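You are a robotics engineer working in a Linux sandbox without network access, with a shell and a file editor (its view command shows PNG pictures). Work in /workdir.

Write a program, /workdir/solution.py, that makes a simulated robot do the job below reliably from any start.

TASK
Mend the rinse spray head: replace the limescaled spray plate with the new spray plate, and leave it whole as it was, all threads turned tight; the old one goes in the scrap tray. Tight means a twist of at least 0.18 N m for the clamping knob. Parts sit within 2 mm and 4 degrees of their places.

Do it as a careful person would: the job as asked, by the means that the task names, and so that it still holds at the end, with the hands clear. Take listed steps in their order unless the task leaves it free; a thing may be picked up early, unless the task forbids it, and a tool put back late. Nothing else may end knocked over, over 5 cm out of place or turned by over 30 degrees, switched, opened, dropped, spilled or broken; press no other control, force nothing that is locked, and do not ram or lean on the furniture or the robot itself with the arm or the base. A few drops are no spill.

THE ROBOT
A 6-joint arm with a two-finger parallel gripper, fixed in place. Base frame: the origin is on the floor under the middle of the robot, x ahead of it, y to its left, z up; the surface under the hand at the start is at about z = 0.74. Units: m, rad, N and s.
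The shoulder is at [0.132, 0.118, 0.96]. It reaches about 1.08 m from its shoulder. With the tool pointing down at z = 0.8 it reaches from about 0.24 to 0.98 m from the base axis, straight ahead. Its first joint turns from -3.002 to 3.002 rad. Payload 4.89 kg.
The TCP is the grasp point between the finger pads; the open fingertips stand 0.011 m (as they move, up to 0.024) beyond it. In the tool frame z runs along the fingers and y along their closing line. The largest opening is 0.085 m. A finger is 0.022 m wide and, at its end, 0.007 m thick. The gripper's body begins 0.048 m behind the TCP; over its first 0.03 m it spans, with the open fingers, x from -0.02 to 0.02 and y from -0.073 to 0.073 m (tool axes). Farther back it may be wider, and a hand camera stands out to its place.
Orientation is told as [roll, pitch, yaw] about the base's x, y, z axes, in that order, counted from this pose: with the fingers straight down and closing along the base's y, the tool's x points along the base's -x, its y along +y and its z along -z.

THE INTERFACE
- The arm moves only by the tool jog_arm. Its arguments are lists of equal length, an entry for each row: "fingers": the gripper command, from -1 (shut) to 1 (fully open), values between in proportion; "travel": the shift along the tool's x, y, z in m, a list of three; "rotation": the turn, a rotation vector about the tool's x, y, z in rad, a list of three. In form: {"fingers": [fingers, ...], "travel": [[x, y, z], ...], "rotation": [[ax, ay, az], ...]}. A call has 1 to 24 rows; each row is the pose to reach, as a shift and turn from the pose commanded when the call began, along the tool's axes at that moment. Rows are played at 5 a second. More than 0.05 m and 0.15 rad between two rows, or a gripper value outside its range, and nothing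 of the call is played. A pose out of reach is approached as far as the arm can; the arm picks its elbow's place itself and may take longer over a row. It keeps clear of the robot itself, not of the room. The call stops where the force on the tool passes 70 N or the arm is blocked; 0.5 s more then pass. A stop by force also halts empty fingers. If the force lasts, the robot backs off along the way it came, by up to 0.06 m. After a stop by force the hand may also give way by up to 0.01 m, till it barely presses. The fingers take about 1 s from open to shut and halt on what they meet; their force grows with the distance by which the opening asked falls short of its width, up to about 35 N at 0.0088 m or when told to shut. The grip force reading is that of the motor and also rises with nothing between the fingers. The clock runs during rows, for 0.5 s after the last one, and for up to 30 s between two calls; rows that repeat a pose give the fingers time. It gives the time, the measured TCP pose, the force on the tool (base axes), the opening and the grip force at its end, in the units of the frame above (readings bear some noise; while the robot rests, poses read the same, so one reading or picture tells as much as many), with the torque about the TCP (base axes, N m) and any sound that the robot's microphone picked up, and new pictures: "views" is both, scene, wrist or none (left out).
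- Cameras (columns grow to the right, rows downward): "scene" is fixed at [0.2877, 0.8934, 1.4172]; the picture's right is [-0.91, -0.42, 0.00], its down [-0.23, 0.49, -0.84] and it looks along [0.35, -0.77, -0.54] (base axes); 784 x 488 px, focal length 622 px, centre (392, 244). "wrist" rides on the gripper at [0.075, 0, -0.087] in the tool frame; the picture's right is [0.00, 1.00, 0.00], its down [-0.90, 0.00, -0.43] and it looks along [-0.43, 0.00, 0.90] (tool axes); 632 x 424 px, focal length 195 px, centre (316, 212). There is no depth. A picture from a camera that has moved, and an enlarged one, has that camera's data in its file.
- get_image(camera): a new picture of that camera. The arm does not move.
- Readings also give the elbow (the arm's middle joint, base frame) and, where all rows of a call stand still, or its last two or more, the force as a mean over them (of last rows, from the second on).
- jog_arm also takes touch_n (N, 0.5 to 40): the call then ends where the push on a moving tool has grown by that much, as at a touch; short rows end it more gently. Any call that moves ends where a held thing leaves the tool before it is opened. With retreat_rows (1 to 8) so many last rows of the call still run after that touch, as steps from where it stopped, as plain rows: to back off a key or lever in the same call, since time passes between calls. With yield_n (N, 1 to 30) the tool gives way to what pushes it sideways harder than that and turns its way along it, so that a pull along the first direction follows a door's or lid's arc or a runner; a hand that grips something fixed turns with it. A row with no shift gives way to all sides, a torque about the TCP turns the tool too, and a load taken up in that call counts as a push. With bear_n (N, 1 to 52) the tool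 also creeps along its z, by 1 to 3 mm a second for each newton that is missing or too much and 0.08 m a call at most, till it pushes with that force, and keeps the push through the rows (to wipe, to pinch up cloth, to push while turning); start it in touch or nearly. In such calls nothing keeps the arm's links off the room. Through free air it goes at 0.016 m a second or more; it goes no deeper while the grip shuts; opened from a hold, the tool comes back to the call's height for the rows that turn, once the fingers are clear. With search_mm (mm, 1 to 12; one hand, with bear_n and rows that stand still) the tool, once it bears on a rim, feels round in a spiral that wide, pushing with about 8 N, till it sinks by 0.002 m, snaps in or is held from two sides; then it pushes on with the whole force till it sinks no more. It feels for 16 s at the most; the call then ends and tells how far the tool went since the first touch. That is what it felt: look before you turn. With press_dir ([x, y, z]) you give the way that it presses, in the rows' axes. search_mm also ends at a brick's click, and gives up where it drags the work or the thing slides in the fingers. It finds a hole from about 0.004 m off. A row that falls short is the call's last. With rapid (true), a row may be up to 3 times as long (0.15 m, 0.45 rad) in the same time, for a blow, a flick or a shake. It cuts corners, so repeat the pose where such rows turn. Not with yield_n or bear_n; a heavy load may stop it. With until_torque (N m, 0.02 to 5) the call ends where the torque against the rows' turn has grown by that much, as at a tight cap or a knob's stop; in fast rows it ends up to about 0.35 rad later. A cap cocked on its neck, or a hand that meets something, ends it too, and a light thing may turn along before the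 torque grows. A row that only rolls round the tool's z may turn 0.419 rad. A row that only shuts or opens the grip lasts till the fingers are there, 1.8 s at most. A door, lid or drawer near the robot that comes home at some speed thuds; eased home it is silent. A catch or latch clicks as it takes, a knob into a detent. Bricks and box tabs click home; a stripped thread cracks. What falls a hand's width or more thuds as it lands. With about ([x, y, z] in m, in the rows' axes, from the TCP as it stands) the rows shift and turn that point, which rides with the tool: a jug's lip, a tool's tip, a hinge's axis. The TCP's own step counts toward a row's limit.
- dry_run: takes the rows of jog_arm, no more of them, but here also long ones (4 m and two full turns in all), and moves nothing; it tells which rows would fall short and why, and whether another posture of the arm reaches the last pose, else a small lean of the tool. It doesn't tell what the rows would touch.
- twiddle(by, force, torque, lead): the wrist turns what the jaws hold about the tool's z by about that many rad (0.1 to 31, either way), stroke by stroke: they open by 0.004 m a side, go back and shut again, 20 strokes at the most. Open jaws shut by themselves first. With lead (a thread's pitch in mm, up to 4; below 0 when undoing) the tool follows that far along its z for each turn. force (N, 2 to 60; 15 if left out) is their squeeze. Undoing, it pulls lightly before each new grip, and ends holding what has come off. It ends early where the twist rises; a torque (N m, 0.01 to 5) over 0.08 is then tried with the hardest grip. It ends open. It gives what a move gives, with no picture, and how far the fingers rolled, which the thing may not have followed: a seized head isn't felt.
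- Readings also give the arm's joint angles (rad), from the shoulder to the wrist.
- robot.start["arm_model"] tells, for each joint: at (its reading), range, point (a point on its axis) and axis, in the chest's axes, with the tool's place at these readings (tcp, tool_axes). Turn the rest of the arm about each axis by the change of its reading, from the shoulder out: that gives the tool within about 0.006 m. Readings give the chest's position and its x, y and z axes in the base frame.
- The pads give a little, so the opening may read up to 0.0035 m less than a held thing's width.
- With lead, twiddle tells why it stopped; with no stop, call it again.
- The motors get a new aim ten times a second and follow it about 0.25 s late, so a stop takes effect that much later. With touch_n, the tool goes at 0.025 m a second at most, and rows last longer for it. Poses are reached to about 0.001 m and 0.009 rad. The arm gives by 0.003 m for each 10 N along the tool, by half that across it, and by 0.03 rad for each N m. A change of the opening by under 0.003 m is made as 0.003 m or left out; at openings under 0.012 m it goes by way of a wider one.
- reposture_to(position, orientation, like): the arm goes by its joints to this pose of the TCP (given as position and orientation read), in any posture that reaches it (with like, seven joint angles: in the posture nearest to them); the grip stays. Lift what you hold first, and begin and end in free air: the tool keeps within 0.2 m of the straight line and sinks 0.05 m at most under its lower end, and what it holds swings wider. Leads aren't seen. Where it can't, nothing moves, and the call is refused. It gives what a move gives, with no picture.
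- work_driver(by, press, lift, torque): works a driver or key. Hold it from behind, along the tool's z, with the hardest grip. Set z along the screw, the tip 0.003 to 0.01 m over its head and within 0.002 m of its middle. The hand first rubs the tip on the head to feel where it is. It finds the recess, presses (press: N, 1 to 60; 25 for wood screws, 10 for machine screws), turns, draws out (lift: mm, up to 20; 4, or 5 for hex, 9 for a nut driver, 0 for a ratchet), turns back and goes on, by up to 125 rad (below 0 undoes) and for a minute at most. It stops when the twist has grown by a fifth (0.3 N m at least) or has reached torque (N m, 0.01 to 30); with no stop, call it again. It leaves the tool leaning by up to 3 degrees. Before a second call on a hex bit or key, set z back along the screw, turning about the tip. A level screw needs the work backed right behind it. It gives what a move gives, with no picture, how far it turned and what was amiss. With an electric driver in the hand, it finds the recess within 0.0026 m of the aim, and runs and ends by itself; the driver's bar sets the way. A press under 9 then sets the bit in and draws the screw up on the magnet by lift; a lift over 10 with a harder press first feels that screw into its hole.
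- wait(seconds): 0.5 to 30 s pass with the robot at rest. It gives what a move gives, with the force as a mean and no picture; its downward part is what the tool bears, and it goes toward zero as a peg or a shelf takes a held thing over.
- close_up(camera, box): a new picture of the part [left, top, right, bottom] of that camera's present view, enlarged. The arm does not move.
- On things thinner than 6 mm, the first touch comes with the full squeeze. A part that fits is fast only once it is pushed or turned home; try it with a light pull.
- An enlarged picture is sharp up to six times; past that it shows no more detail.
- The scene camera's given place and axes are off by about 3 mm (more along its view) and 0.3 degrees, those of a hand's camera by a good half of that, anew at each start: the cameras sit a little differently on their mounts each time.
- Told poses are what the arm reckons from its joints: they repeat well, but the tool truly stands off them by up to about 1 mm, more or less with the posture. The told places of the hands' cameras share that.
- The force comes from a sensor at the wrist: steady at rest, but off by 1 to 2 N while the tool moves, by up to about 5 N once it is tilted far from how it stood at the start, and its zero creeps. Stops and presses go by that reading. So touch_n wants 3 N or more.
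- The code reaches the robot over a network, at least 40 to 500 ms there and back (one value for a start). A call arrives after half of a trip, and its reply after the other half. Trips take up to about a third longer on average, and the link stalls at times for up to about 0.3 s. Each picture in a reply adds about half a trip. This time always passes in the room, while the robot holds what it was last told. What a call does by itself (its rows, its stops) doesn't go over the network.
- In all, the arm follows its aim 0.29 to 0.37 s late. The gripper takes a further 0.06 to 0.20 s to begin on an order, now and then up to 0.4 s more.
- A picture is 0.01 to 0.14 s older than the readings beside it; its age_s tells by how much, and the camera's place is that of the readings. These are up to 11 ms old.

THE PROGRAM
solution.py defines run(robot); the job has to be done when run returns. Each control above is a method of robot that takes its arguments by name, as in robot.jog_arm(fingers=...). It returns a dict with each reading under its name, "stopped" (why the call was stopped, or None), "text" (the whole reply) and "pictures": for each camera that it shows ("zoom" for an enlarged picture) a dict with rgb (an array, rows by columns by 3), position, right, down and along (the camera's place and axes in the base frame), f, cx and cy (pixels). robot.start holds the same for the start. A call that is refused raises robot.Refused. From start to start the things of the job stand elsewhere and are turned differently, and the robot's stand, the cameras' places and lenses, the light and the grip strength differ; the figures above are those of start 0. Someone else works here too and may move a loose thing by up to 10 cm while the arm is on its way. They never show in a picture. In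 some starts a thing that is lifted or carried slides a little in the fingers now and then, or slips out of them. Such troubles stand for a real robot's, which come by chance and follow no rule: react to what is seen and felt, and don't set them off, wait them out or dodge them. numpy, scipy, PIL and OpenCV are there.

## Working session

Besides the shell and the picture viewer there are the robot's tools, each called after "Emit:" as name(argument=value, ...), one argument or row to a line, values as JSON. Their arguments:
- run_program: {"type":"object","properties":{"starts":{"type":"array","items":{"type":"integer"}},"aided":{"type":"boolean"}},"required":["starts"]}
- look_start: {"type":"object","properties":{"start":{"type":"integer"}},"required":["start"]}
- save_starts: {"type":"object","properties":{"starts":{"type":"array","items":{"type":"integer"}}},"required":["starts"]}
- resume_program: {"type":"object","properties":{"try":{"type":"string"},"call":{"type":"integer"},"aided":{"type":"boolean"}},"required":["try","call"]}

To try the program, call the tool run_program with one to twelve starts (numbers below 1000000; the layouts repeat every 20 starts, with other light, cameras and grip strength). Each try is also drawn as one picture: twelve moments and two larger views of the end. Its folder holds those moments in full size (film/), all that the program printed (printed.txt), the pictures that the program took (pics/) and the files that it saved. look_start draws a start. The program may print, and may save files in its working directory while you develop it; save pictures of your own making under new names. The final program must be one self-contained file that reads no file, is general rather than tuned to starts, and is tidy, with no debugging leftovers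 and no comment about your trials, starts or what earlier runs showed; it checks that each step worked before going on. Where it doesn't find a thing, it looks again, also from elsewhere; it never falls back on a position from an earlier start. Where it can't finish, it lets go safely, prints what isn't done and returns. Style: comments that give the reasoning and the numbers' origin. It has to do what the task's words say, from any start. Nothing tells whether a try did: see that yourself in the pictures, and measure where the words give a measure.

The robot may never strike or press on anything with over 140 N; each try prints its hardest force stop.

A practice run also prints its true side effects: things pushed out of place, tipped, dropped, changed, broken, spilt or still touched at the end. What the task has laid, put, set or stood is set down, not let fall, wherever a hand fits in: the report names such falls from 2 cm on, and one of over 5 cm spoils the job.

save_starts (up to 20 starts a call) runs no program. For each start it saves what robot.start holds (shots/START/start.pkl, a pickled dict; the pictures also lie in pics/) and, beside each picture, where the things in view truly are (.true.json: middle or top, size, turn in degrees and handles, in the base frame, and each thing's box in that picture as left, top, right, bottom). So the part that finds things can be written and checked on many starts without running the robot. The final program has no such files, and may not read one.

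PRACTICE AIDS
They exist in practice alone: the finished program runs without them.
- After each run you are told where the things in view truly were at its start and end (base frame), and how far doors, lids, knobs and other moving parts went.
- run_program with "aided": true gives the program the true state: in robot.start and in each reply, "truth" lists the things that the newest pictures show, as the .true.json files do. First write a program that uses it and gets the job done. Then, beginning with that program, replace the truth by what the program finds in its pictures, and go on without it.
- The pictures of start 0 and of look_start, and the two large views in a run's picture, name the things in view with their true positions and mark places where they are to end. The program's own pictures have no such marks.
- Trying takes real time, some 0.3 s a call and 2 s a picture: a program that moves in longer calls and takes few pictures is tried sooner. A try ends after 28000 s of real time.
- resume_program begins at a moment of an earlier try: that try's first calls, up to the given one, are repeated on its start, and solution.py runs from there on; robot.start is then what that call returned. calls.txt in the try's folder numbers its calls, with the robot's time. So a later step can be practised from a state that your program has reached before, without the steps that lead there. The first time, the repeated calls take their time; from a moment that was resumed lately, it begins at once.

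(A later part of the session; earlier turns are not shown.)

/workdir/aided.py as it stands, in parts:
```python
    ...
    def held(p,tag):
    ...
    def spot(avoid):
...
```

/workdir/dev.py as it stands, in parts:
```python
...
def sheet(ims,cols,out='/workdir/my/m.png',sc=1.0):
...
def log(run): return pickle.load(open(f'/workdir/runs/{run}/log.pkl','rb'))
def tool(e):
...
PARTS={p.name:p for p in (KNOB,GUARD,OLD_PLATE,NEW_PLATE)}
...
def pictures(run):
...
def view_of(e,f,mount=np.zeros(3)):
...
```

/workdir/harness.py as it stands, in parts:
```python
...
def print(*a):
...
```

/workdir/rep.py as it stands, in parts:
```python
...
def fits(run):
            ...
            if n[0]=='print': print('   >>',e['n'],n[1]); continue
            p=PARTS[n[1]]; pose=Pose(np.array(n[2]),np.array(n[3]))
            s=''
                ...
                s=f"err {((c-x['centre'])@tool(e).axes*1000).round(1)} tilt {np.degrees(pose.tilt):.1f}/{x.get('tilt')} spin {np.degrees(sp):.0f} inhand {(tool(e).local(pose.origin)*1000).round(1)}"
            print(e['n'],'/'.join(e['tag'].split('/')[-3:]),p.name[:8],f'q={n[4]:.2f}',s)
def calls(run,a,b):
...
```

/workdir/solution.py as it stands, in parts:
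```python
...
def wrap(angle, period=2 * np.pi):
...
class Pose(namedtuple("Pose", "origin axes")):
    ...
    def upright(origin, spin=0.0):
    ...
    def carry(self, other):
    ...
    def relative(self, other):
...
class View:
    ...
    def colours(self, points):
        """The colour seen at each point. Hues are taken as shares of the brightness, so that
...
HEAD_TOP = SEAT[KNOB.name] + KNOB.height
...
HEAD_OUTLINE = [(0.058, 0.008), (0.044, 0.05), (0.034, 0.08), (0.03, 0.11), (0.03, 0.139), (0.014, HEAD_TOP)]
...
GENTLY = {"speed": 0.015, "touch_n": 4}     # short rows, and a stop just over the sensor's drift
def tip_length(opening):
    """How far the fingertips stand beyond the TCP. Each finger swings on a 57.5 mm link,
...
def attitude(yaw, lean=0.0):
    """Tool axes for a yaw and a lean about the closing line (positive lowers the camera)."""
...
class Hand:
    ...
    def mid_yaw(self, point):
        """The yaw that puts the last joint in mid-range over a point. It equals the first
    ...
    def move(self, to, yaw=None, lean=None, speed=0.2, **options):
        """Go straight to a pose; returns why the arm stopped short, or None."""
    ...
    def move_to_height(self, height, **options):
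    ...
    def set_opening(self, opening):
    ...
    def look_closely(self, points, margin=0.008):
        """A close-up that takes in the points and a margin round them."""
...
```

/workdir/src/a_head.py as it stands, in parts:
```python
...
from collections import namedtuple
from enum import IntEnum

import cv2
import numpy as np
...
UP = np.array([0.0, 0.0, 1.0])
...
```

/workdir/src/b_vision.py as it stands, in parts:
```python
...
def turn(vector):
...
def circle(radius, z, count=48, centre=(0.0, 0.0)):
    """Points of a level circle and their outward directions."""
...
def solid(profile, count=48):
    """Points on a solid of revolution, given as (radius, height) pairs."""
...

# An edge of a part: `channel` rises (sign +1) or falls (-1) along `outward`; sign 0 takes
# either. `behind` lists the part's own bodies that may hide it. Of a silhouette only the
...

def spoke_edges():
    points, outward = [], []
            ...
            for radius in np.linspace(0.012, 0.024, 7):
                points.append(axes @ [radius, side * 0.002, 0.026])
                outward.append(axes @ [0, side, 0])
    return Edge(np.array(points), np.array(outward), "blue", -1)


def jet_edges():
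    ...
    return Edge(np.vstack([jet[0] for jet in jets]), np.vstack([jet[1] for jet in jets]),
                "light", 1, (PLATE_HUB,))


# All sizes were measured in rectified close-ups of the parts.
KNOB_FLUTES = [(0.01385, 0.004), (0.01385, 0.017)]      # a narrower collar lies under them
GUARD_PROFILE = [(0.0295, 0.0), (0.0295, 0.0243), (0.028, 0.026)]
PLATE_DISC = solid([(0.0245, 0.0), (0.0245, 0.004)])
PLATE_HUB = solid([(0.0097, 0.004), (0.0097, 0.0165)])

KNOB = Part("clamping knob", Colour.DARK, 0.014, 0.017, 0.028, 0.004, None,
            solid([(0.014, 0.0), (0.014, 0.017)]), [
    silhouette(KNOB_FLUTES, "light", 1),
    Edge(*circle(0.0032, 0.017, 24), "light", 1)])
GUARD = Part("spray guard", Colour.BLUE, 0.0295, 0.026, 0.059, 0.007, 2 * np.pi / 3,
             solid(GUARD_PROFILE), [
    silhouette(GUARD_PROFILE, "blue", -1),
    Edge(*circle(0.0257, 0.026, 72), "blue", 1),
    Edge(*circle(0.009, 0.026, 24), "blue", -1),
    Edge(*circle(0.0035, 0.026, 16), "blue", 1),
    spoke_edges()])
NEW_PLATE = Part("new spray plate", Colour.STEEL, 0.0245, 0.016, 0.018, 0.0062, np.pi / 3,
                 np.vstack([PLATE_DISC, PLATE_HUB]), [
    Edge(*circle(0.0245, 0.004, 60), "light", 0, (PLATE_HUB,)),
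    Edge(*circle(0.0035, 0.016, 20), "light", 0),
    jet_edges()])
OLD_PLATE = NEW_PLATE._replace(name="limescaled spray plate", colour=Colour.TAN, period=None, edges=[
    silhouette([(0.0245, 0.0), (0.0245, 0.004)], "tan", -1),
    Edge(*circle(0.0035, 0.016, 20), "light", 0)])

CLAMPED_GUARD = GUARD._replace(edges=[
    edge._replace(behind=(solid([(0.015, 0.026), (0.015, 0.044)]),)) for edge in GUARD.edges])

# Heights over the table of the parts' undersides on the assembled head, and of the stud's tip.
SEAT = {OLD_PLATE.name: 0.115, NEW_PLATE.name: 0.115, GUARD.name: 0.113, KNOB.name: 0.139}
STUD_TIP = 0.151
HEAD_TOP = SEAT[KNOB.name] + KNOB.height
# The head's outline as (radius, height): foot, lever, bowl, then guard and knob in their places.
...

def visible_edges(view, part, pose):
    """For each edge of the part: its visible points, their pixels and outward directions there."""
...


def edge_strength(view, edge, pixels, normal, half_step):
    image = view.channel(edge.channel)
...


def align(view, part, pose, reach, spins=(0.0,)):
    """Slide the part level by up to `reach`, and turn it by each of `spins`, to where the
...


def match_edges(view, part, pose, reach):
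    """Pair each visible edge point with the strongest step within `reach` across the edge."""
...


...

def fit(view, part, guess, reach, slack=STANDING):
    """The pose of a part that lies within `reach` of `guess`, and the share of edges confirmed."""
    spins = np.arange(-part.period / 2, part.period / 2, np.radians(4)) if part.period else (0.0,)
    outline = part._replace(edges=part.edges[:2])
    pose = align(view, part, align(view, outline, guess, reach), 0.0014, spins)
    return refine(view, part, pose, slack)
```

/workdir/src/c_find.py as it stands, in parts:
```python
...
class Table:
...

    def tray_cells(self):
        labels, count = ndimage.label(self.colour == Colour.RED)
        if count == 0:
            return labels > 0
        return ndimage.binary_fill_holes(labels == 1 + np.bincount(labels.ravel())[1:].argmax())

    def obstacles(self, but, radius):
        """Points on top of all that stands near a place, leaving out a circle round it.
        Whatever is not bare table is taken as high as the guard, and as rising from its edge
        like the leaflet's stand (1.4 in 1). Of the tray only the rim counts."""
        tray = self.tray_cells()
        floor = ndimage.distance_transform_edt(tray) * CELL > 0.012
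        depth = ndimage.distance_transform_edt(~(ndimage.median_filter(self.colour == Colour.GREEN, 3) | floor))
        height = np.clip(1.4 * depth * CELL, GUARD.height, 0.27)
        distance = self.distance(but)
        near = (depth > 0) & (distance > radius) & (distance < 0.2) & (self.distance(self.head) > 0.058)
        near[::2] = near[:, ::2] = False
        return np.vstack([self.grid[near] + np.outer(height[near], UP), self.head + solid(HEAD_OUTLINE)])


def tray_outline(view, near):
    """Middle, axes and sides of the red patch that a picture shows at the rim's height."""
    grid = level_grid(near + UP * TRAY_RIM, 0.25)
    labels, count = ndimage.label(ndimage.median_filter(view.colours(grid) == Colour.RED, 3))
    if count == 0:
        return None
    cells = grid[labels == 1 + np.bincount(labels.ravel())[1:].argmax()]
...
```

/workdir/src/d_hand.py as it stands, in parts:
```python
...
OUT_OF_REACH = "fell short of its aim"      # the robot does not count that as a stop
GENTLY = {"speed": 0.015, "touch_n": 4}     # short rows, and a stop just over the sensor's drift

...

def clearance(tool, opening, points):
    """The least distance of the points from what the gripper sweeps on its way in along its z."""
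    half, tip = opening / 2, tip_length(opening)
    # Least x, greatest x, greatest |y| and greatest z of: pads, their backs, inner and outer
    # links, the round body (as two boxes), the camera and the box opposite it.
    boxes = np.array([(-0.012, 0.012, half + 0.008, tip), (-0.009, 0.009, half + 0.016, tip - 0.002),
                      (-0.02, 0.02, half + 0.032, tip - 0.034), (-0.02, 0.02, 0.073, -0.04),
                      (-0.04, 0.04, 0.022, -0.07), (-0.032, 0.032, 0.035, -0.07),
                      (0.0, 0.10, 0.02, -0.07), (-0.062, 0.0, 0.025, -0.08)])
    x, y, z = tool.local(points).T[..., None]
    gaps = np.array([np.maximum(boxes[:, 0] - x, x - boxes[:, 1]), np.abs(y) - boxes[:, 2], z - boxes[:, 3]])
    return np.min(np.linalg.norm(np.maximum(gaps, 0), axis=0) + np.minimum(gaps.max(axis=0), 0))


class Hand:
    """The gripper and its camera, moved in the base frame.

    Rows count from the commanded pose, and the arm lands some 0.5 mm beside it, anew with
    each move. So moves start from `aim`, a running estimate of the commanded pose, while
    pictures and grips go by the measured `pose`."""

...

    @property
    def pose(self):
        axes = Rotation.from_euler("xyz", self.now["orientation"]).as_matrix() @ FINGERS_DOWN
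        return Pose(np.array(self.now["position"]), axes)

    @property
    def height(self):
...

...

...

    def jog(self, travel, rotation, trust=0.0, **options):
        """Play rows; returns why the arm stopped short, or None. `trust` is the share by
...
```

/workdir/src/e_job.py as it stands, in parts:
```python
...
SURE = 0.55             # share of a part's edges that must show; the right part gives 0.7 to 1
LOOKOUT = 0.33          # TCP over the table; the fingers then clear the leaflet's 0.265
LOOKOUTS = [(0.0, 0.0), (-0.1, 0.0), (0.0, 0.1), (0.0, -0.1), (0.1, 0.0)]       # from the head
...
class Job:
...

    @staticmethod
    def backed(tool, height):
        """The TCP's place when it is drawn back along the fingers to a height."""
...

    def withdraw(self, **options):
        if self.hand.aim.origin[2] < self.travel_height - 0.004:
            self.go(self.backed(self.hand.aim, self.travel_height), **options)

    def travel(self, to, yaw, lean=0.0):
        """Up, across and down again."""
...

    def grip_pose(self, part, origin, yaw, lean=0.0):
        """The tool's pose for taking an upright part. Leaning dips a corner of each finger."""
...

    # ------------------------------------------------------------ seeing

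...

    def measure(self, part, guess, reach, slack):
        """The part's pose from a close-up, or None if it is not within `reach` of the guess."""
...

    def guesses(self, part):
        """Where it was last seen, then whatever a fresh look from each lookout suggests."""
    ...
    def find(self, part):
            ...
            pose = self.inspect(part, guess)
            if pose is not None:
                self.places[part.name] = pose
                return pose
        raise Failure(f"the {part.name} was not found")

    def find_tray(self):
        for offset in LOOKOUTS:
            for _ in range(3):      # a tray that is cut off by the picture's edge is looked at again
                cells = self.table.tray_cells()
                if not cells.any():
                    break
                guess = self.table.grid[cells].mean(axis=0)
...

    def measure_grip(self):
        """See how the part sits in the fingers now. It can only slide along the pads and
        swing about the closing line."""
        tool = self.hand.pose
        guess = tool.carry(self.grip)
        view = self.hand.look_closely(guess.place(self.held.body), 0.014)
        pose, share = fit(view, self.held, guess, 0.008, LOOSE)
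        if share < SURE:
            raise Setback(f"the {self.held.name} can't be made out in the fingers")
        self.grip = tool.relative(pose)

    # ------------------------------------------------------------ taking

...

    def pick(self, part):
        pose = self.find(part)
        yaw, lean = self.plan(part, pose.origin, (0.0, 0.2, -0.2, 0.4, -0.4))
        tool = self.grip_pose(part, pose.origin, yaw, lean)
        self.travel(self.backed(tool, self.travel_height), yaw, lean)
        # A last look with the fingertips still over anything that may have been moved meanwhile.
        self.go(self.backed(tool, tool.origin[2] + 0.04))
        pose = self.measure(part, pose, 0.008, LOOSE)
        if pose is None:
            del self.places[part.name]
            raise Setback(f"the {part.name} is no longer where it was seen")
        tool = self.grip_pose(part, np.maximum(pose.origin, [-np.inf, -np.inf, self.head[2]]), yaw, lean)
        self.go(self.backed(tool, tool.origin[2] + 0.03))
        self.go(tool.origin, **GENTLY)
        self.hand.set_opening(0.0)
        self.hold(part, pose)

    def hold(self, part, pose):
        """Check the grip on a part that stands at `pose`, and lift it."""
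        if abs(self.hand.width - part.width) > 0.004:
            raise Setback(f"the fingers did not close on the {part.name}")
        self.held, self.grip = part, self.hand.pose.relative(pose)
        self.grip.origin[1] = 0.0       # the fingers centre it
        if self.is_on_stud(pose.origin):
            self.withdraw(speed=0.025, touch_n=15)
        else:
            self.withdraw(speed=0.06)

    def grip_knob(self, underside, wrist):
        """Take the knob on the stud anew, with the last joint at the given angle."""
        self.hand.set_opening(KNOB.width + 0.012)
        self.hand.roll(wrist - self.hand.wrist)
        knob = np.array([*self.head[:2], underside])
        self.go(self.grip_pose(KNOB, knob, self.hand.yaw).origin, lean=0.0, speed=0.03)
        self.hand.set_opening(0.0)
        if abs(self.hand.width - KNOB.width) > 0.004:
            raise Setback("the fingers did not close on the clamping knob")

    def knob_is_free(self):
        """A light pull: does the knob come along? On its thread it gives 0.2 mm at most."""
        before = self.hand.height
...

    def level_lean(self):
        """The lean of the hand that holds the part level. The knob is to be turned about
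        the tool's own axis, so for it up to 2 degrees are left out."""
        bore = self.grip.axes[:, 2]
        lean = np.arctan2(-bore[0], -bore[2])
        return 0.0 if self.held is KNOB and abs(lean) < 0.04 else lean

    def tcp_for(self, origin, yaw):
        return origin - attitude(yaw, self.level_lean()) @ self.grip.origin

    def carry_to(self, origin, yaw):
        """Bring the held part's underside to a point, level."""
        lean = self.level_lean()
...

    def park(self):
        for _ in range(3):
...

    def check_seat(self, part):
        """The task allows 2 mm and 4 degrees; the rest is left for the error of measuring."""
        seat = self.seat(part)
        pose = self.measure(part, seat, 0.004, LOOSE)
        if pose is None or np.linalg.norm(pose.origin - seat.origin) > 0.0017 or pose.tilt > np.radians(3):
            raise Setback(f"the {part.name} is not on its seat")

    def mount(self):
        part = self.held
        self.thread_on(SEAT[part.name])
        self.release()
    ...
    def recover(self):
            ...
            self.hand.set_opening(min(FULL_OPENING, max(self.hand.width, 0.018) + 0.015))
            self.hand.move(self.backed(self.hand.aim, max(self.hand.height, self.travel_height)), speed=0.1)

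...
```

```bash
cd /workdir && mkdir -p old && cp -r src old/src_v1 && python - <<'E'
p='src/b_vision.py'; s=open(p).read()

a=s.index("# An edge of a part:"); b=s.index("def spoke_edges")
s=s[:a]+'''# An edge of a part: `channel` rises (sign +1) or falls (-1) along `outward`; sign 0 takes either.
# Without `outward`, the points are a convex body and the edge is its outline in the picture.
# `facing` is the least cosine between bore and line of sight at which it shows; below 0, it
# shows from underneath. `behind` lists the part's own bodies that may hide it.
Edge = namedtuple("Edge", "points outward channel sign facing behind", defaults=(0.0, ()))
ABOVE, BELOW = 0.15, -0.15      # a face is of no use within 9 degrees of edge-on

# `width` is where the fingers take the upright part and `tips` how high over its underside they
# end. `waist` is the height of its widest place. `period` is the turn after which its pattern
# repeats (None: no pattern is used).
Part = namedtuple("Part", "name colour radius height width tips waist period body edges")


'''+s[b:]
s=s.replace('''def spoke_edges():''','''def spoke_edges(z, facing):''').replace("side * 0.002, 0.026])","side * 0.002, z])").replace('''np.array(outward), "blue", -1)''','''np.array(outward), "blue", -1, facing)''')
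s=s.replace('''"light", 1, (PLATE_HUB,))''','''"light", 1, ABOVE, (PLATE_HUB,))''')
a=s.index("# All sizes were measured"); b=s.index("CLAMPED_GUARD =")
s=s[:a]+'''# All sizes were measured in rectified close-ups of the parts.
KNOB_FLUTES = solid([(0.01385, 0.004), (0.01385, 0.017)])
KNOB_COLLAR = solid([(0.0105, 0.0), (0.0105, 0.004)])
GUARD_BODY = solid([(0.0295, 0.0), (0.0295, 0.0243), (0.028, 0.026)])
PLATE_DISC = solid([(0.0245, 0.0), (0.0245, 0.004)])
PLATE_HUB = solid([(0.0097, 0.004), (0.0097, 0.0165)])
PLATE_UNDERSIDE = [Edge(*circle(0.0245, 0.0, 60), "light", 0, BELOW), Edge(*circle(0.0035, 0.0, 20), "light", 0, BELOW)]

KNOB = Part("clamping knob", Colour.DARK, 0.014, 0.017, 0.028, 0.004, 0.0105, None,
            np.vstack([KNOB_FLUTES, KNOB_COLLAR]), [
    Edge(np.vstack([KNOB_FLUTES, KNOB_COLLAR]), None, "light", 1),
    Edge(*circle(0.0032, 0.017, 24), "light", 1, ABOVE),
    Edge(*circle(0.0032, 0.0, 24), "light", 1, BELOW)])
GUARD = Part("spray guard", Colour.BLUE, 0.0295, 0.026, 0.059, 0.007, 0.013, 2 * np.pi / 3, GUARD_BODY, [
    Edge(GUARD_BODY, None, "blue", -1),
    Edge(*circle(0.0257, 0.026, 72), "blue", 1, ABOVE),
    Edge(*circle(0.009, 0.026, 24), "blue", -1, ABOVE),
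    Edge(*circle(0.0035, 0.026, 16), "blue", 1, ABOVE),
    spoke_edges(0.026, ABOVE),
    Edge(*circle(0.0265, 0.0, 72), "blue", 1, BELOW),
    Edge(*circle(0.009, 0.018, 24), "blue", -1, -0.7),      # deep inside, so only from near the axis
    Edge(*circle(0.0035, 0.018, 16), "blue", 1, -0.7)])
NEW_PLATE = Part("new spray plate", Colour.STEEL, 0.0245, 0.016, 0.018, 0.0062, 0.002, np.pi / 3,
                 np.vstack([PLATE_DISC, PLATE_HUB]), [
    Edge(*circle(0.0245, 0.004, 60), "light", 0, ABOVE, (PLATE_HUB,)),
    Edge(*circle(0.0035, 0.016, 20), "light", 0, ABOVE),
    jet_edges(), *PLATE_UNDERSIDE,
    Edge(*circle(0.0245, 0.004, 60), "light", 0, BELOW, (solid([(0.025, 0.0)]),))])
OLD_PLATE = NEW_PLATE._replace(name="limescaled spray plate", colour=Colour.TAN, period=None, edges=[
    Edge(PLATE_DISC, None, "tan", -1),
    Edge(*circle(0.0035, 0.016, 20), "light", 0, ABOVE), *PLATE_UNDERSIDE])

'''+s[b:]

a=s.index("def visible_edges"); b=s.index("def edge_strength")
s=s[:a]+'''def outline(view, body, pose, count=72):
    """Points of a convex body spread evenly along its outline, and the outward directions there."""
    pixels = view.project(pose.place(body))
    ring = cv2.convexHull(np.float32(pixels), returnPoints=False)[:, 0]
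    ring = np.append(ring, ring[0])
    sides = np.diff(pixels[ring], axis=0)
    ends = np.cumsum(np.hypot(*sides.T))
    places = (np.arange(count) + 0.5) / count * ends[-1]
    points = np.stack([np.interp(places, [0, *ends], column) for column in body[ring].T], axis=1)
    return points, sides[np.searchsorted(ends, places)][:, ::-1] * [1, -1]


def visible_edges(view, part, pose):
    """For each edge of the part: its visible points, their pixels and outward directions there."""
    for edge in part.edges:
        sight = pose.local(view.camera.origin) - edge.points.mean(axis=0)
        if np.sign(edge.facing) * sight[2] < abs(edge.facing) * np.linalg.norm(sight):
            continue
        if edge.outward is None:
            points, normal = outline(view, edge.points, pose)
            pixels = view.project(pose.place(points))
        else:
            points, pixels = edge.points, view.project(pose.place(edge.points))
            tangent, away = (view.project(pose.place(points + 1e-4 * way)) - pixels
                             for way in (np.cross(UP, edge.outward), edge.outward))
            normal = tangent[:, ::-1] * [1, -1]
            normal *= np.sign(np.sum(normal * away, axis=1))[:, None]
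        normal /= np.maximum(np.hypot(*normal.T), 1e-9)[:, None]
        keep = view.shows(pixels, [pose.place(body) for body in edge.behind])
        if keep.any():
            yield edge, points[keep], pixels[keep], normal[keep]


'''+s[b:]

a=s.index("def align"); b=s.index("def match_edges")
s=s[:a]+'''def align(view, part, poses, reach, pitch=0.0007):
    """Slide each pose level by up to `reach` to where the picture shows most of the part's edges,
    which brings it near enough for `refine`. Returns them, the best first. The usual pitch is
    under the jets' radius, so that no match is stepped over."""
    span = np.arange(-reach, reach + 1e-6, pitch)
    shifts = np.stack([*np.meshgrid(span, span), np.zeros((len(span),) * 2)], axis=-1).reshape(-1, 3)
    results = []
    for pose in poses:
        half_step = max(1.0, 0.85 * pitch * view.pixels_per_metre(pose.origin))
        score, count = np.zeros(len(shifts)), 0
        for edge, points, _, normal in visible_edges(view, part, pose):
            pixels = view.project(pose.place(points) + shifts[:, None])
            score += np.clip(edge_strength(view, edge, pixels, normal, half_step) / 3, -0.5, 1).sum(axis=1)
            count += len(points)
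        results.append((score.max() / max(count, 20), Pose(pose.origin + shifts[score.argmax()], pose.axes)))
    return [pose for _, pose in sorted(results, key=lambda result: -result[0])]


'''+s[b:]
a=s.index("def fit(view")
s=s[:a]+'''def fit(view, part, guess, reach, slack=STANDING):
    """The pose of a part that lies within `reach` of `guess`, and the share of edges confirmed."""
    spins = np.arange(-part.period / 2, part.period / 2, np.radians(4)) if part.period else (0.0,)
    plain = part._replace(edges=[edge for edge in part.edges if edge.facing <= 0 or edge in part.edges[:2]])
    rough = align(view, plain, [guess], reach)[0]
    turned = [Pose(rough.origin, rough.axes @ turn(UP * spin)) for spin in spins]
    return refine(view, part, align(view, part, turned, 0.0014)[0], slack)


def lowest(part, pose):
    return pose.place(part.body)[:, 2].min()


def resting(part, spot, tilt, bearing):
    """The pose of a part that touches the ground with its waist over a spot."""
    axes = turn(UP * bearing) @ turn([0, tilt, 0])
    pose = Pose(spot - axes[:, 2] * part.waist, axes)
    return Pose(pose.origin + UP * (spot[2] - lowest(part, pose)), axes)


def fit_fallen(view, part, spot, reach):
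    """The best fit among all ways in which a part may lie, tried in steps of 18 degrees."""
    poses = [resting(part, spot, tilt, bearing) for tilt in np.linspace(0.1, 1, 10) * np.pi
             for bearing in np.linspace(0, 2 * np.pi, int(20 * np.sin(tilt)) + 1, endpoint=False)]
    return max((fit(view, part, pose, 0.002, LOOSE) for pose in align(view, part, poses, reach, 0.0014)[:8]),
               key=lambda result: result[1])
'''
s=s.replace("edge.facing <= 0 or edge in part.edges[:2]])","edge.facing <= 0] + part.edges[1:2])") if False else s
s=s.replace("    plain = part._replace(edges=[edge for edge in part.edges if edge.facing <= 0 or edge in part.edges[:2]])\n    rough = align(view, plain, [guess], reach)[0]\n",
"    plain = part._replace(edges=part.edges[:2] + [edge for edge in part.edges if edge.facing < 0])\n    rough = align(view, plain, [guess], reach)[0]\n")
open(p,'w').write(s)
E
cat > reg.py <<'E'
from dev import *
import sys
from multiprocessing import Pool
def one(run):
    out=[]
    for e,k,f in pictures(run):
        N=[x for x in e['notes'] if x[0]=='fit']
        if len(N)!=1: continue
        n=N[0]; p=PARTS[n[1]]
        if 'head' in e['tag'] or p.name not in e['truth'] or n[4]<0.55: continue
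        v=view_of(e,f,np.array(n[9]))
        pose,q=fit(v,p,Pose(np.array(n[5]),np.array(n[6])),n[7],np.array(n[8]))
        o=Pose(np.array(n[2]),np.array(n[3])); c=np.array(e['truth'][p.name]['centre'])
        out.append((p.name[:5],e['tag'].split('/')[-1],n[4],q,*((pose.origin-o.origin)@tool(e).axes*1000),np.linalg.norm(o.place(UP*p.height/2)-c)*1000,np.linalg.norm(pose.place(UP*p.height/2)-c)*1000,np.degrees(o.tilt),np.degrees(pose.tilt),run,e['n']))
    return out
if __name__=='__main__':
    R=sum(Pool(4).map(one,sys.argv[1:]),[])
    for key in sorted({r[:2] for r in R}):
        A=np.array([r[2:-2] for r in R if r[:2]==key]); print(key,len(A),'q old/new min',A[:,:2].min(0).round(2),'mean',A[:,:2].mean(0).round(2),'shift',A[:,2:5].mean(0).round(2),'max',np.abs(A[:,2:5]).max(0).round(2),'err',A[:,5:7].mean(0).round(2),'tilt',A[:,7:9].mean(0).round(2),A[:,7:9].max(0).round(1))
E
nproc; time python reg.py $(ls runs | grep ^011_)
```

```text
2
('clamp', 'measure') 36 q old/new min [0.8  0.79] mean [0.85 0.88] shift [ 0.2   0.01 -0.38] max [1.5  0.14 2.87] err [1.23 1.59] tilt [0.29 0.27] [1.3 1.3]
('clamp', 'measure_grip') 51 q old/new min [0.75 0.72] mean [0.85 0.86] shift [ 0.49  0.04 -0.68] max [1.7  0.37 2.23] err [0.78 1.08] tilt [0.63 0.71] [1.5 1.7]
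('limes', 'measure') 44 q old/new min [0.83 0.82] mean [0.97 0.97] shift [ 0.04  0.   -0.09] max [0.1  0.01 0.21] err [0.76 0.8 ] tilt [0.22 0.22] [0.8 0.8]
('limes', 'measure_grip') 22 q old/new min [0.97 0.97] mean [1. 1.] shift [ 0.02  0.   -0.03] max [0.33 0.02 0.5 ] err [1.02 1.04] tilt [0.31 0.32] [0.9 1. ]
('new s', 'measure') 36 q old/new min [0.87 0.87] mean [0.97 0.97] shift [-0. -0.  0.] max [0. 0. 0.] err [0.84 0.84] tilt [0.17 0.17] [0.6 0.6]
('new s', 'measure_grip') 22 q old/new min [0.89 0.89] mean [0.96 0.96] shift [-0. -0.  0.] max [0.01 0.01 0.02] err [0.74 0.74] tilt [0.37 0.37] [0.8 0.8]
('spray', 'measure') 69 q old/new min [0.9 0.9] mean [0.95 0.95] shift [ 0.06  0.   -0.11] max [0.1  0.02 0.16] err [0.75 0.73] tilt [0.19 0.2 ] [0.9 0.9]
('spray', 'measure_grip') 45 q old/new min [0.85 0.84] mean [0.9 0.9] shift [ 0.08 -0.   -0.08] max [0.11 0.01 0.12] err [0.67 0.67] tilt [0.4  0.39] [1.1 1.1]
real	0m53.571s
user	1m40.983s
sys	0m2.477s
```

```bash
cd /workdir && cat > exp1.py <<'E'

LIMIT=200
def _tip(job, spy, part, centre, yaw, lean, yaw2, lean2, width):
    h=job.hand; axes=attitude(yaw,lean)
    tips=centre+axes[:,2]*0.011
    tips[2]=max(tips[2],job.head[2]+0.002+0.011*abs(np.sin(lean)))
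    tool=Pose(tips-axes[:,2]*tip_length(width),axes)
    h.opening=min(0.085,width+0.022)
    job.travel(tool.origin+UP*0.04,yaw,lean); h.look_closely(centre+solid([(0.025,-0.01),(0.025,0.01)]))
    print('down',h.move(tool.origin,**GENTLY),h.now['joint angles'],h.now['elbow']); spy.get_image(camera='scene')
    h.set_opening(0); print('width',h.width)
    off=h.pose.local(centre)
    h.move_to_height(job.travel_height)
    at=centre-attitude(yaw2,lean2)@off
    job.travel(at+UP*0.04,yaw2,lean2); h.look_closely(h.pose.place(off)+solid([(0.025,-0.01),(0.025,0.01)]))
    print('put',h.move(at-UP*0.01,**GENTLY),h.now['joint angles'],h.now['position']); spy.get_image(camera='scene')
    h.set_opening(min(0.085,width+0.02)); h.move_to_height(job.travel_height)
    for sw in (0,1.57,-1.0):
        job.travel(np.array([*centre[:2],job.travel_height]),h.mid_yaw(centre)+sw); h.look_closely(centre+solid([(0.025,-0.01),(0.025,0.01)]))
    print(spy.truth[part.name])
    return np.array(spy.truth[part.name]['centre'])

def _run(spy):
    r=spy.get_image(camera='wrist'); spy.start={**spy.start,'pictures':r['pictures']}
    job=Job(spy); job.head=np.array([0.545,0.255,0.74]); job.hand.opening=0.048
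    c=np.array(spy.truth[KNOB.name]['centre'])+UP*0.002; mid=job.hand.mid_yaw(c)
    c=_tip(job,spy,KNOB,c,mid-1.2,0.7,mid+2.0,-0.8,0.028)
    c=_tip(job,spy,KNOB,c,mid+2.0,0.2,mid+2.0,-0.8,0.028)
    for sw in (0,1.57):
        for z,lean in ((0.07,0),(0.09,0.5)):
            ax=attitude(mid+sw-1.2,lean)
            job.travel(c+UP*0.0-ax[:,2]*z,mid+sw-1.2,lean); job.hand.look_closely(c+solid([(0.025,-0.01),(0.025,0.01)]))
E
python - <<'E'
p='/workdir/src/e_job.py'; s=open(p).read()
a=s.index("    @staticmethod\n    def backed"); b=s.index("    def travel(self")
s=s[:a]+'''    def withdraw(self, **options):
        if self.hand.aim.origin[2] < self.travel_height - 0.004:
            self.go(np.array([*self.hand.aim.origin[:2], self.travel_height]), **options)

'''+s[b:]
open(p,'w').write(s)
E
cat src/*.py harness.py exp1.py > solution.py
```

```text
(no output)
```

Emit:
resume_program(
  try="011_start116",
  call=82,
  aided=true,
)

```text
start 116: the program ran to its end; ended at 276 s after 58 calls; force stops 0; side effects: none; picture: runs/014_start116/film.png
truly, at the start (base frame, m): new spray plate middle [0.635, 0.163, 0.748], turned -66.0 degrees; spray guard middle [0.545, 0.255, 0.866], turned -90.0 degrees; clamping knob middle [0.545, 0.255, 0.887], turned -90.0 degrees; limescaled spray plate middle [0.545, 0.255, 0.863], turned -90.0 degrees; scrap tray top [0.686, 0.331, 0.744], turned -101.0 degrees; spray head leaflet middle [0.881, 0.257, 0.873], turned -90.0 degrees; scrap tray middle [0.686, 0.331, 0.752], turned -101.0 degrees; pan support middle [0.695, -0.17, 0.771], turned -110.0 degrees
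truly, at the end (base frame, m): new spray plate middle [0.635, 0.163, 0.748], turned -66.0 degrees; spray guard middle [0.545, 0.255, 0.866], turned -90.0 degrees; clamping knob middle [0.443, 0.206, 0.748], turned -147.0 degrees; limescaled spray plate middle [0.545, 0.255, 0.863], turned -90.0 degrees; scrap tray top [0.686, 0.331, 0.744], turned -101.0 degrees; scrap tray middle [0.686, 0.331, 0.752], turned -101.0 degrees
5 down None [0.761, 0.576, 0.0, 2.201, 2.796, 2.276, 1.541] [0.223, 0.165, 1.316]
7 width 0.0
13 put stopped in row 14: the force on the tool changed by as much as was asked; the commanded pose now lies on the row's line, as far along as the tool got [0.815, 0.627, 0.0, 2.204, 2.85, 2.372, -1.604] [0.4126, 0.316, 0.7646]
22 {'name': 'clamping knob', 'centre': [0.429, 0.217, 0.748], 'size': [0.028, 0.028, 0.017], 'yaw': -136.0, 'tilt': 0, 'foot_top_z': [0.74, 0.757]}
27 down None [0.119, 0.33, 0.0, 2.311, 2.51, 1.422, -2.3] [0.1959, 0.023, 1.3619]
29 width 0.0279
34 put stopped in row 14: the force on the tool changed by as much as was asked; the commanded pose now lies on the row's line, as far along as the tool got [0.653, 0.62, 0.0, 2.409, 3.222, 2.353, -1.838] [0.4177, 0.2275, 0.7672]
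43 {'name': 'clamping knob', 'centre': [0.443, 0.206, 0.748], 'size': [0.028, 0.028, 0.017], 'yaw': -147.0, 'tilt': 0, 'foot_top_z': [0.74, 0.757]}
```

```bash
cd /workdir && python - <<'E'
from dev import *
fs=sorted(glob.glob('runs/014_start116/pics/*scene.png')); print(fs)
sheet([np.array(Image.open(f).convert('RGB')) for f in fs[-4:]],2,sc=0.9)
E
```

```text
['runs/014_start116/pics/113_scene.png', 'runs/014_start116/pics/122_scene.png', 'runs/014_start116/pics/138_scene.png', 'runs/014_start116/pics/145_scene.png']
```

View /workdir/my/m.png

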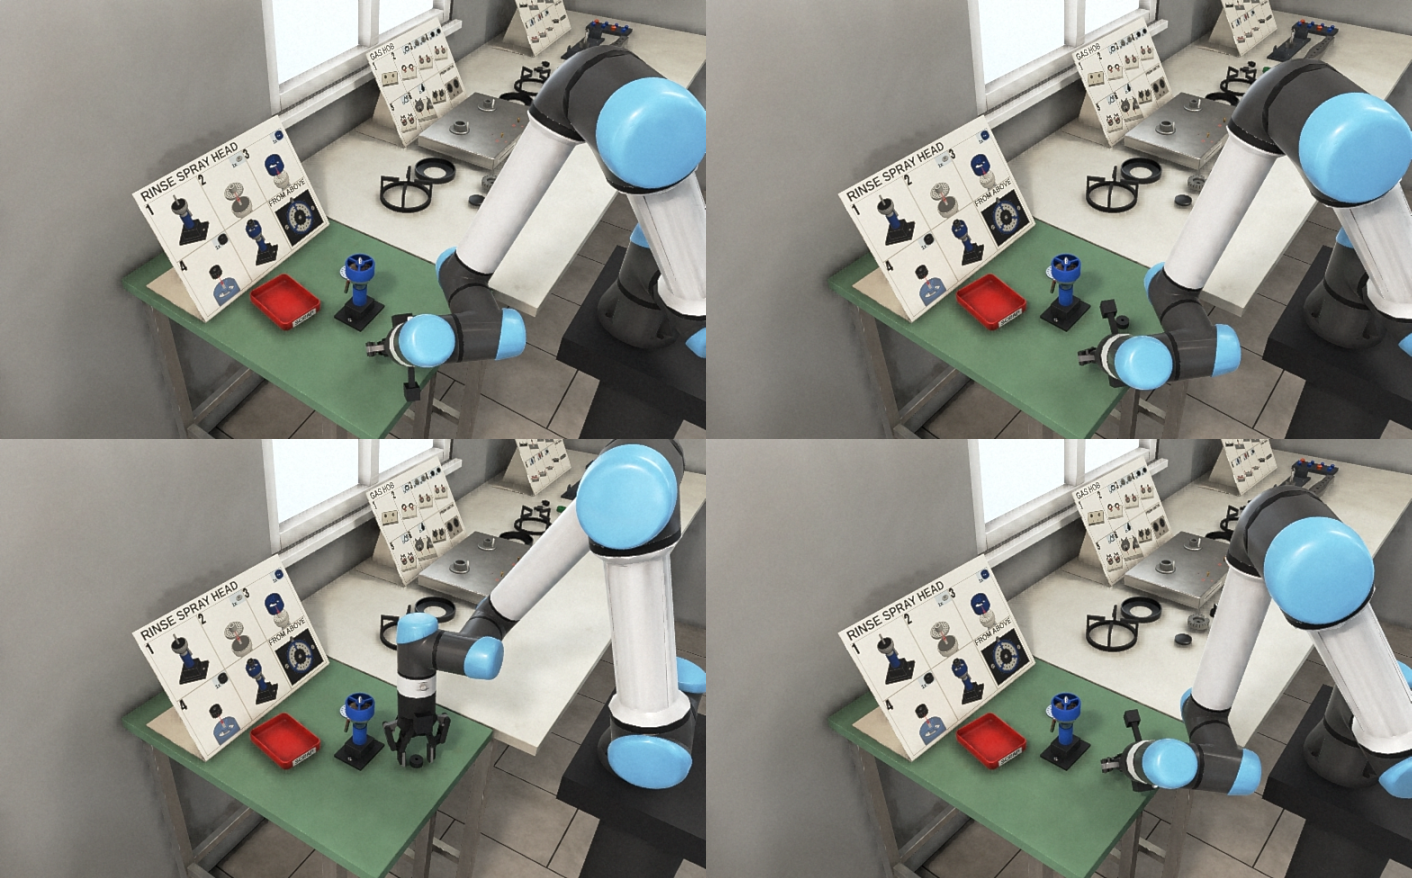

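```bash
cd /workdir && python - <<'E'
p='src/d_hand.py'; s=open(p).read()
a=s.index("def clearance"); b=s.index("class Hand")
s=s[:a]+'''def clearance(tool, opening, points):
    """The least distance of the points from gripper and wrist, up to the 2 cm that are plenty."""
    half, tip = opening / 2, tip_length(opening)
    # Least x, greatest x, greatest |y| and greatest z of: pads, their backs, inner and outer links,
    # the round body (as two boxes), the camera, the box opposite it, and the wrist however turned.
    boxes = np.array([(-0.012, 0.012, half + 0.008, tip), (-0.009, 0.009, half + 0.016, tip - 0.002),
                      (-0.02, 0.02, half + 0.032, tip - 0.034), (-0.02, 0.02, 0.073, -0.04),
                      (-0.04, 0.04, 0.022, -0.07), (-0.032, 0.032, 0.035, -0.07),
                      (0.0, 0.10, 0.02, -0.07), (-0.062, 0.0, 0.025, -0.08), (-0.15, 0.15, 0.15, -0.22)])
    x, y, z = tool.local(points).T[..., None]
    gaps = np.array([np.maximum(boxes[:, 0] - x, x - boxes[:, 1]), np.abs(y) - boxes[:, 2], z - boxes[:, 3]])
    return np.min(np.linalg.norm(np.maximum(gaps, 0), axis=0) + np.minimum(gaps.max(axis=0), 0), initial=0.02)


def righting_lean(grip):
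    """The lean of the hand at which a part, held at `grip`, has its bore pointing up."""
    return np.arctan2(-grip.axes[0, 2], -grip.axes[2, 2])


'''+s[b:]
s=s.replace('''GENTLY = {''','''LEAN_RANGE = (-0.8, 0.7)    # with the fingertips on the table, camera and body still clear it by 1 cm
GENTLY = {''')
s=s.replace('''    def jog(self''','''    def reaches(self, tool, yaw):
        """Whether the wrist, 0.28 behind the TCP, is clear of the robot's stand, within the
        arm's length and within the last joint's range."""
        wrist = tool.place([0, 0, -0.28])
        return 0.27 < np.linalg.norm(wrist[:2] - self.first_axis) < 0.88 and abs(yaw - self.mid_yaw(wrist)) < 2.7

    def jog(self''')
open(p,'w').write(s)

p='src/c_find.py'; s=open(p).read()
a=s.index("    def tray_cells"); b=s.index("def tray_outline")
s=s[:a]+'''    def tray_cells(self):
        """The largest red patch, with whatever lies in it."""
        labels, count = ndimage.label(self.colour == Colour.RED)
        cells = np.zeros(labels.shape, np.uint8)
        if count:
            patch = np.uint8(labels == 1 + np.bincount(labels.ravel())[1:].argmax())
            cv2.fillConvexPoly(cells, cv2.convexHull(cv2.findNonZero(patch)), 1)
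        return cells > 0

    def obstacles(self, but, radius):
        """Points on top of all that stands near a place, leaving out the part that lies there.
        Whatever is not bare table or the tray's floor is taken as high as the guard. Except on
        the robot's side of the head, it may also be the leaflet, which rises by 1.4 in 1."""
        tray = self.tray_cells()
        floor = ndimage.distance_transform_edt(tray) * CELL > 0.01
        depth = ndimage.distance_transform_edt(~(ndimage.median_filter(self.colour == Colour.GREEN, 3) | floor))
        behind = self.distance(np.zeros(3)) > np.linalg.norm(self.head[:2]) - 0.08
        height = np.clip(1.4 * depth * CELL * behind, GUARD.height, 0.27)
        distance = self.distance(but)
        step = np.where(distance < 0.1, 2, 6)       # far off, fewer points will do
        chosen = np.all(np.indices(step.shape) % step == 0, axis=0) & (distance < 0.4)
        chosen &= (depth > 0) & (tray | (distance > radius)) & (self.distance(self.head) > HEAD_OUTLINE[0][0])
        return np.vstack([self.grid[chosen] + np.outer(height[chosen], UP), self.head + solid(HEAD_OUTLINE)])


'''+s[b:]
open(p,'w').write(s)

p='src/e_job.py'; s=open(p).read()
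def cut(s,a,b,new):
    i=s.index(a); j=s.index(b,i); return s[:i]+new+s[j:]
s=s.replace('''LOOKOUT = 0.33 ''','''FALLEN = 0.3            # tilt from which a part counts as fallen over
PLAY = 0.012            # opening over a part's width; the fingers are aimed to about 1 mm
LOOKOUT = 0.33 ''')
s=cut(s,"    @property\n    def travel_height","    def withdraw",'''    @property
    def travel_height(self):
        """Fingers and load reach up to 4 cm from the TCP, so here they pass 1 cm over the head."""
        return self.head[2] + HEAD_TOP + 0.05

''')
s=cut(s,"    def grip_pose","    # ------------------------------------------------------------ seeing",'''    def grip_pose(self, part, pose, yaw, lean=0.0):
        """The tool's pose for taking a part. Leaning dips a corner of each finger. A fallen part
        is taken with the pads' middle on its waist, as far as the ground allows."""
        axes, dip = attitude(yaw, lean), 0.011 * abs(np.sin(lean))
        if part.tips is None:
            tips = pose.place(UP * part.waist) + 0.011 * axes[:, 2]
            tips[2] = max(tips[2], lowest(part, pose) + 0.003 + dip)
        else:
            tips = pose.origin + UP * (part.tips + dip)
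        return Pose(tips - axes[:, 2] * tip_length(part.width), axes)

    def plan(self, part, pose, leans=(0.0,)):
        """The yaw and lean for the hand at a part, and the room they leave. Once there is some,
        more room is weighed against a turn of the wrist, against leaning, and for a fallen part
        against the tilt that it will keep when it is put down."""
        waist, mid = pose.place(UP * part.waist), self.hand.mid_yaw(pose.origin)
        points = np.zeros((0, 3)) if self.is_on_stud(waist) else self.table.obstacles(waist, part.radius + 0.01)
        swings = np.linspace(-2.6, 2.6, 27)
        if FALLEN < pose.tilt < np.pi - FALLEN:     # the fingers have to close square to the bore
            swings = wrap(np.arctan2(pose.axes[1, 2], pose.axes[0, 2]) - mid + np.array([0, np.pi]))
        choices = []
        for yaw, lean in product(mid + swings, leans):
            tool = self.grip_pose(part, pose, yaw, lean)
            room = clearance(tool, part.width + PLAY, points) if self.hand.reaches(tool, yaw) else -np.inf
            needed = righting_lean(tool.relative(pose))
            cost = 0.001 * abs(yaw - mid) + 0.01 * abs(lean) + 0.05 * abs(needed - np.clip(needed, *LEAN_RANGE))
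            choices.append((min(room, 0.004), min(room, 0.012) - cost, yaw, lean, room))
        return max(choices)[2:]

''')
s=cut(s,"    def measure(self","    def guesses",'''    def measure(self, part, guess, reach, slack, or_fallen=False):
        """The part's pose from a close-up, or None if it is not within `reach` of the guess."""
        view = self.hand.look_closely(guess.place(part.body), reach + 0.004)
        pose, share = fit(view, part, guess, reach, slack)
        if or_fallen:
            fallen, its_share = fit_fallen(view, part, guess.origin, reach)
            if its_share > share + 0.05:
                pose, share = fallen, its_share
        if part.colour in (Colour.TAN, Colour.STEEL):       # the two plates differ in colour alone
            limescaled = np.mean(view.colours(pose.place(circle(0.017, 0.004)[0])) == Colour.TAN) > 0.2
            share *= limescaled == (part.colour == Colour.TAN)
        return pose if share >= SURE else None

    def inspect(self, part, guess):
        """Go over a place and see whether the part is there, standing or fallen."""
        self.hand.opening = part.width + PLAY
        self.travel(np.array([*guess.origin[:2], self.travel_height]), self.plan(part, guess)[0])
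        self.look_around()
        nearer = [spot for spot in self.table.candidates(part) if np.linalg.norm(spot - guess.origin) < 0.04]
        return self.measure(part, Pose((nearer or [guess.origin])[0], guess.axes), 0.012, STANDING, True)

''')
s=s.replace('''            if pose is not None:
                self.places[part.name] = pose
                return pose
''','''            if pose is not None:
                if pose.tilt < FALLEN:
                    self.places[part.name] = pose
                return pose
''')
s=cut(s,"    def measure_grip","    # ------------------------------------------------------------ taking",'''    def measure_grip(self):
        """See how the part sits in the fingers now; returns whether it could be made out."""
        tool = self.hand.pose
        guess = tool.carry(self.grip)
        view = self.hand.look_closely(guess.place(self.held.body), 0.014)
        pose, share = fit(view, self.held, guess, 0.008, LOOSE)
        if share >= SURE:
            self.grip = tool.relative(pose)
        return share >= SURE

''')
s=cut(s,"    def pick(self","    def hold(",'''    def pick(self, part):
        """Take up a loose part. One that is hemmed in is first drawn clear. One that has fallen
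        over is taken across its waist and put down as far upright as the hand can lean. It then
        settles on its next face, so two such turns right one that lies upside down."""
        for _ in range(8):
            pose = self.find(part)
            if pose.tilt < FALLEN:
                taken, leans = part, (0.0, 0.2, -0.2, 0.4, -0.4)
            else:
                print(f"The {part.name} lies tilted by {np.degrees(pose.tilt):.0f} degrees; setting it up.")
                taken, leans = part._replace(width=2 * part.radius, tips=None), np.linspace(*LEAN_RANGE, 11)
            yaw, lean, room = self.plan(taken, pose, leans)
            if room < -0.002 or not self.grasp(taken, pose, yaw, lean):
                self.draw_clear(part, pose)
            elif taken is part:
                return
            else:
                self.park()
        raise Setback(f"the {part.name} could not be taken upright")

    def grasp(self, part, pose, yaw, lean):
        """Take and lift a part; returns False if the fingers meet something on the way down."""
        self.hand.opening = part.width + PLAY
        # A last look with the fingertips still over anything that may have been moved meanwhile.
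        self.travel(self.grip_pose(part, pose, yaw, lean).origin + UP * 0.04, yaw, lean)
        pose = self.measure(part, pose, 0.008, LOOSE)
        if pose is None:
            self.places.pop(part.name, None)
            raise Setback(f"the {part.name} is no longer where it was seen")
        pose = Pose(pose.origin + UP * max(0.0, self.head[2] - lowest(part, pose)), pose.axes)
        tool = self.grip_pose(part, pose, yaw, lean)
        self.go(tool.origin + UP * 0.03)
        if self.hand.move(tool.origin, **GENTLY) and self.hand.height > tool.origin[2] + 0.002:
            return False
        self.hand.set_opening(0.0)
        self.hold(part, pose)
        return True

    def draw_clear(self, part, pose):
        """Press the shut fingers lightly on a part and draw it 2 cm away from what is next to it."""
        self.places.pop(part.name, None)
        waist, top = pose.place(UP * part.waist), pose.place(part.body)[:, 2].max()
        if self.is_on_stud(waist):
            raise Setback(f"the fingers did not get down to the {part.name}")
        gaps = (waist - self.table.obstacles(waist, part.radius + 0.01)) * [1, 1, 0]
        away = np.sum(gaps / np.linalg.norm(gaps, axis=1, keepdims=True) ** 5, axis=0)
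        touch, at = part._replace(width=0.0, tips=0.0), Pose.upright([*waist[:2], top])
        yaw, lean, _ = self.plan(touch, at, (0.0, 0.3, -0.3))
        self.withdraw()
        self.hand.opening = 0.0
        self.travel(self.grip_pose(touch, at, yaw, lean).origin + UP * 0.015, yaw, lean)
        if self.hand.move(self.hand.aim.origin - UP * 0.04, **GENTLY):
            self.hand.move(self.hand.aim.origin + 0.02 * away / np.linalg.norm(away), speed=0.02, bear_n=4)
        self.withdraw()

''')
s=s.replace('''        knob = np.array([*self.head[:2], underside])
''','''        knob = Pose.upright([*self.head[:2], underside])
''').replace("KNOB.width + 0.012","KNOB.width + PLAY")
s=cut(s,"    def level_lean","    def carry_to",'''    def level_lean(self):
        """The lean of the hand that holds the part most nearly level. The knob is to be turned
        about the tool's own axis, so for it up to 2 degrees are left out."""
        lean = righting_lean(self.grip)
        return 0.0 if self.held is KNOB and abs(lean) < 0.04 else np.clip(lean, *LEAN_RANGE)

    def tcp_for(self, point, yaw):
        """Where the TCP has to be for the held part to stand on a point."""
        pose = Pose(np.zeros(3), attitude(yaw, self.level_lean())).carry(self.grip)
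        return point - [*pose.origin[:2], lowest(self.held, pose)]

''')
s=cut(s,"    def carry_to","    def park",'''    def carry_to(self, point, yaw):
        self.travel(self.tcp_for(point, yaw), yaw, self.level_lean())

    def gap_under(self, height):
        """How far the held part, or a fingertip if that is lower, stands over a height."""
        tool = self.hand.pose
        tips = tool.place(box((-0.011, 0.011), (0.0,), (tip_length(self.held.width),)))
        return min(lowest(self.held, tool.carry(self.grip)), *tips[:, 2]) - height

    def release(self):
        part, self.held = self.held, None
        if part.tips is not None:
            self.places[part.name] = self.hand.pose.carry(self.grip)
        self.hand.set_opening(part.width + PLAY)
        self.withdraw(speed=0.1)

    def set_down(self, spot, is_clear):
        """Set the held part on a spot, unless a last look or an early touch speaks against it."""
        part = self.held
        self.measure_grip()
        yaw, lean, room = self.plan(part, Pose.upright(spot), (self.level_lean(),))
        self.carry_to(spot + UP * 0.06, yaw)
        self.look_around()
        if not is_clear():
            return False
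        self.measure_grip()
        self.go(self.tcp_for(spot + UP * 0.03, yaw), yaw, self.level_lean())
        touched = self.hand.move(self.tcp_for(spot - UP * 0.006, yaw), **GENTLY)
        self.check_hold()
        if not touched or self.gap_under(spot[2]) > 0.008:
            return False
        self.release()
        self.look_around()
        if part.tips is not None and self.measure(part, Pose.upright(spot), 0.008, STANDING) is None:
            raise Setback(f"the {part.name} does not stand where it was put")
        return True

''')
s=s.replace("yaw, lean, room = self.plan(part, Pose.upright(spot), (self.level_lean(),))","yaw = self.plan(part, Pose.upright(spot), (self.level_lean(),))[0]")
s=s.replace('''        for _ in range(3):
            self.measure_grip()
            if self.held is KNOB and''','''        for _ in range(3):
            if not self.measure_grip():
                raise Setback(f"the {self.held.name} can't be made out in the fingers")
            if self.held is KNOB and''')
s=cut(s,"    def check_seat","    def mount",'''    def check_seat(self, part):
        """The task allows 2 mm and 4 degrees; the rest is left for the error of measuring."""
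        seat = self.seat(part)
        pose = self.measure(part, seat, 0.004, LOOSE)
        if pose is None or np.linalg.norm(pose.origin - seat.origin) > 0.0017 or pose.tilt > np.radians(3):
            raise Setback(f"the {part.name} is not on its seat")
        if abs(wrap(pose.spin - seat.spin, part.period)) > np.radians(3):
            raise Setback(f"the {part.name} is not turned as it was")

''')
s=s.replace("self.hand.move(self.backed(self.hand.aim, max(self.hand.height, self.travel_height)), speed=0.1)","self.hand.move_to_height(max(self.hand.height, self.travel_height), speed=0.1)")
open(p,'w').write(s)
p='src/a_head.py'; s=open(p).read()
s=s.replace("from enum import IntEnum\n","from enum import IntEnum\nfrom itertools import product\n"); open(p,'w').write(s)
E
grep -n "backed" src/*.py; python -m pyflakes --version 2>/dev/null
cat >> harness.py <<'E'
_plan=Job.plan
def _p(self,part,pose,leans=(0.0,)):
    r=_plan(self,part,pose,leans)
    if SPY.log: SPY.log[-1]['notes'].append(('plan',part.name,float(r[0]-self.hand.mid_yaw(pose.origin)),float(r[1]),float(r[2]),len(leans)))
    return r
Job.plan=_p
_fit_fallen=fit_fallen
def fit_fallen(view,part,spot,reach):
    n=len(SPY.log[-1]['notes']); pose,q=_fit_fallen(view,part,spot,reach); del SPY.log[-1]['notes'][n:]
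    SPY.log[-1]['notes'].append(('fallen',part.name,pose.origin.tolist(),pose.axes.tolist(),float(q),list(spot),None,reach,None,(view.told.local(view.camera.origin)).tolist()))
    return pose,q
E
python - <<'E'
p='/workdir/rep.py'; s=open(p).read()
s=s.replace("            p=PARTS[n[1]]; pose","            if n[0]=='plan': print('   plan',e['n'],n[1][:5],np.round(n[2:],3)); continue\n            p=PARTS[n[1]]; pose").replace("p.name[:8],f'q","p.name[:8],n[0],f'q")
open(p,'w').write(s)
E
cat > exp3.py <<'E'

LIMIT=260
def _views(job,spy,part):
    c=np.array(spy.truth[part.name]['centre']); h=job.hand
    for sw in (0,1.57,-2.3):
        job.travel(np.array([*c[:2],job.travel_height]),h.mid_yaw(c)+sw); h.look_closely(c+solid([(0.025,-0.01),(0.025,0.01)]))
        c=np.array(spy.truth[part.name]['centre'])
    print(spy.truth[part.name])
def _topple(job,spy,part,pose):
    """the righting, run backwards: the part is taken for one that is upside down"""
    flipped=Pose(pose.place(UP*2*part.waist),pose.axes@np.diag([1.,-1,-1]))
    taken=part._replace(width=2*part.radius,tips=None)
    yaw,lean,room=job.plan(taken,flipped,np.linspace(*LEAN_RANGE,11)); print('plan',yaw,lean,room)
    assert job.grasp(taken,pose,yaw,lean)
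    job.grip=job.grip.carry(Pose(UP*2*part.waist,np.diag([1.,-1,-1])))
    mg=job.measure_grip; job.measure_grip=lambda: job.hand.look_closely(job.hand.pose.carry(job.grip).place(part.body),0.014)
    job.park(); job.measure_grip=mg
def _run(spy):
    job=Job(spy); job.prepare(); job.persist(lambda: job.bring(KNOB,job.park))
    for k in range(2):
        job.persist(lambda: _topple(job,spy,KNOB,job.find(KNOB))); job.places.pop(KNOB.name,None); _views(job,spy,KNOB)
    job.persist(lambda: job.pick(KNOB)); job.park()
E
cat src/*.py harness.py exp3.py > solution.py
```

```text
(no output)
```

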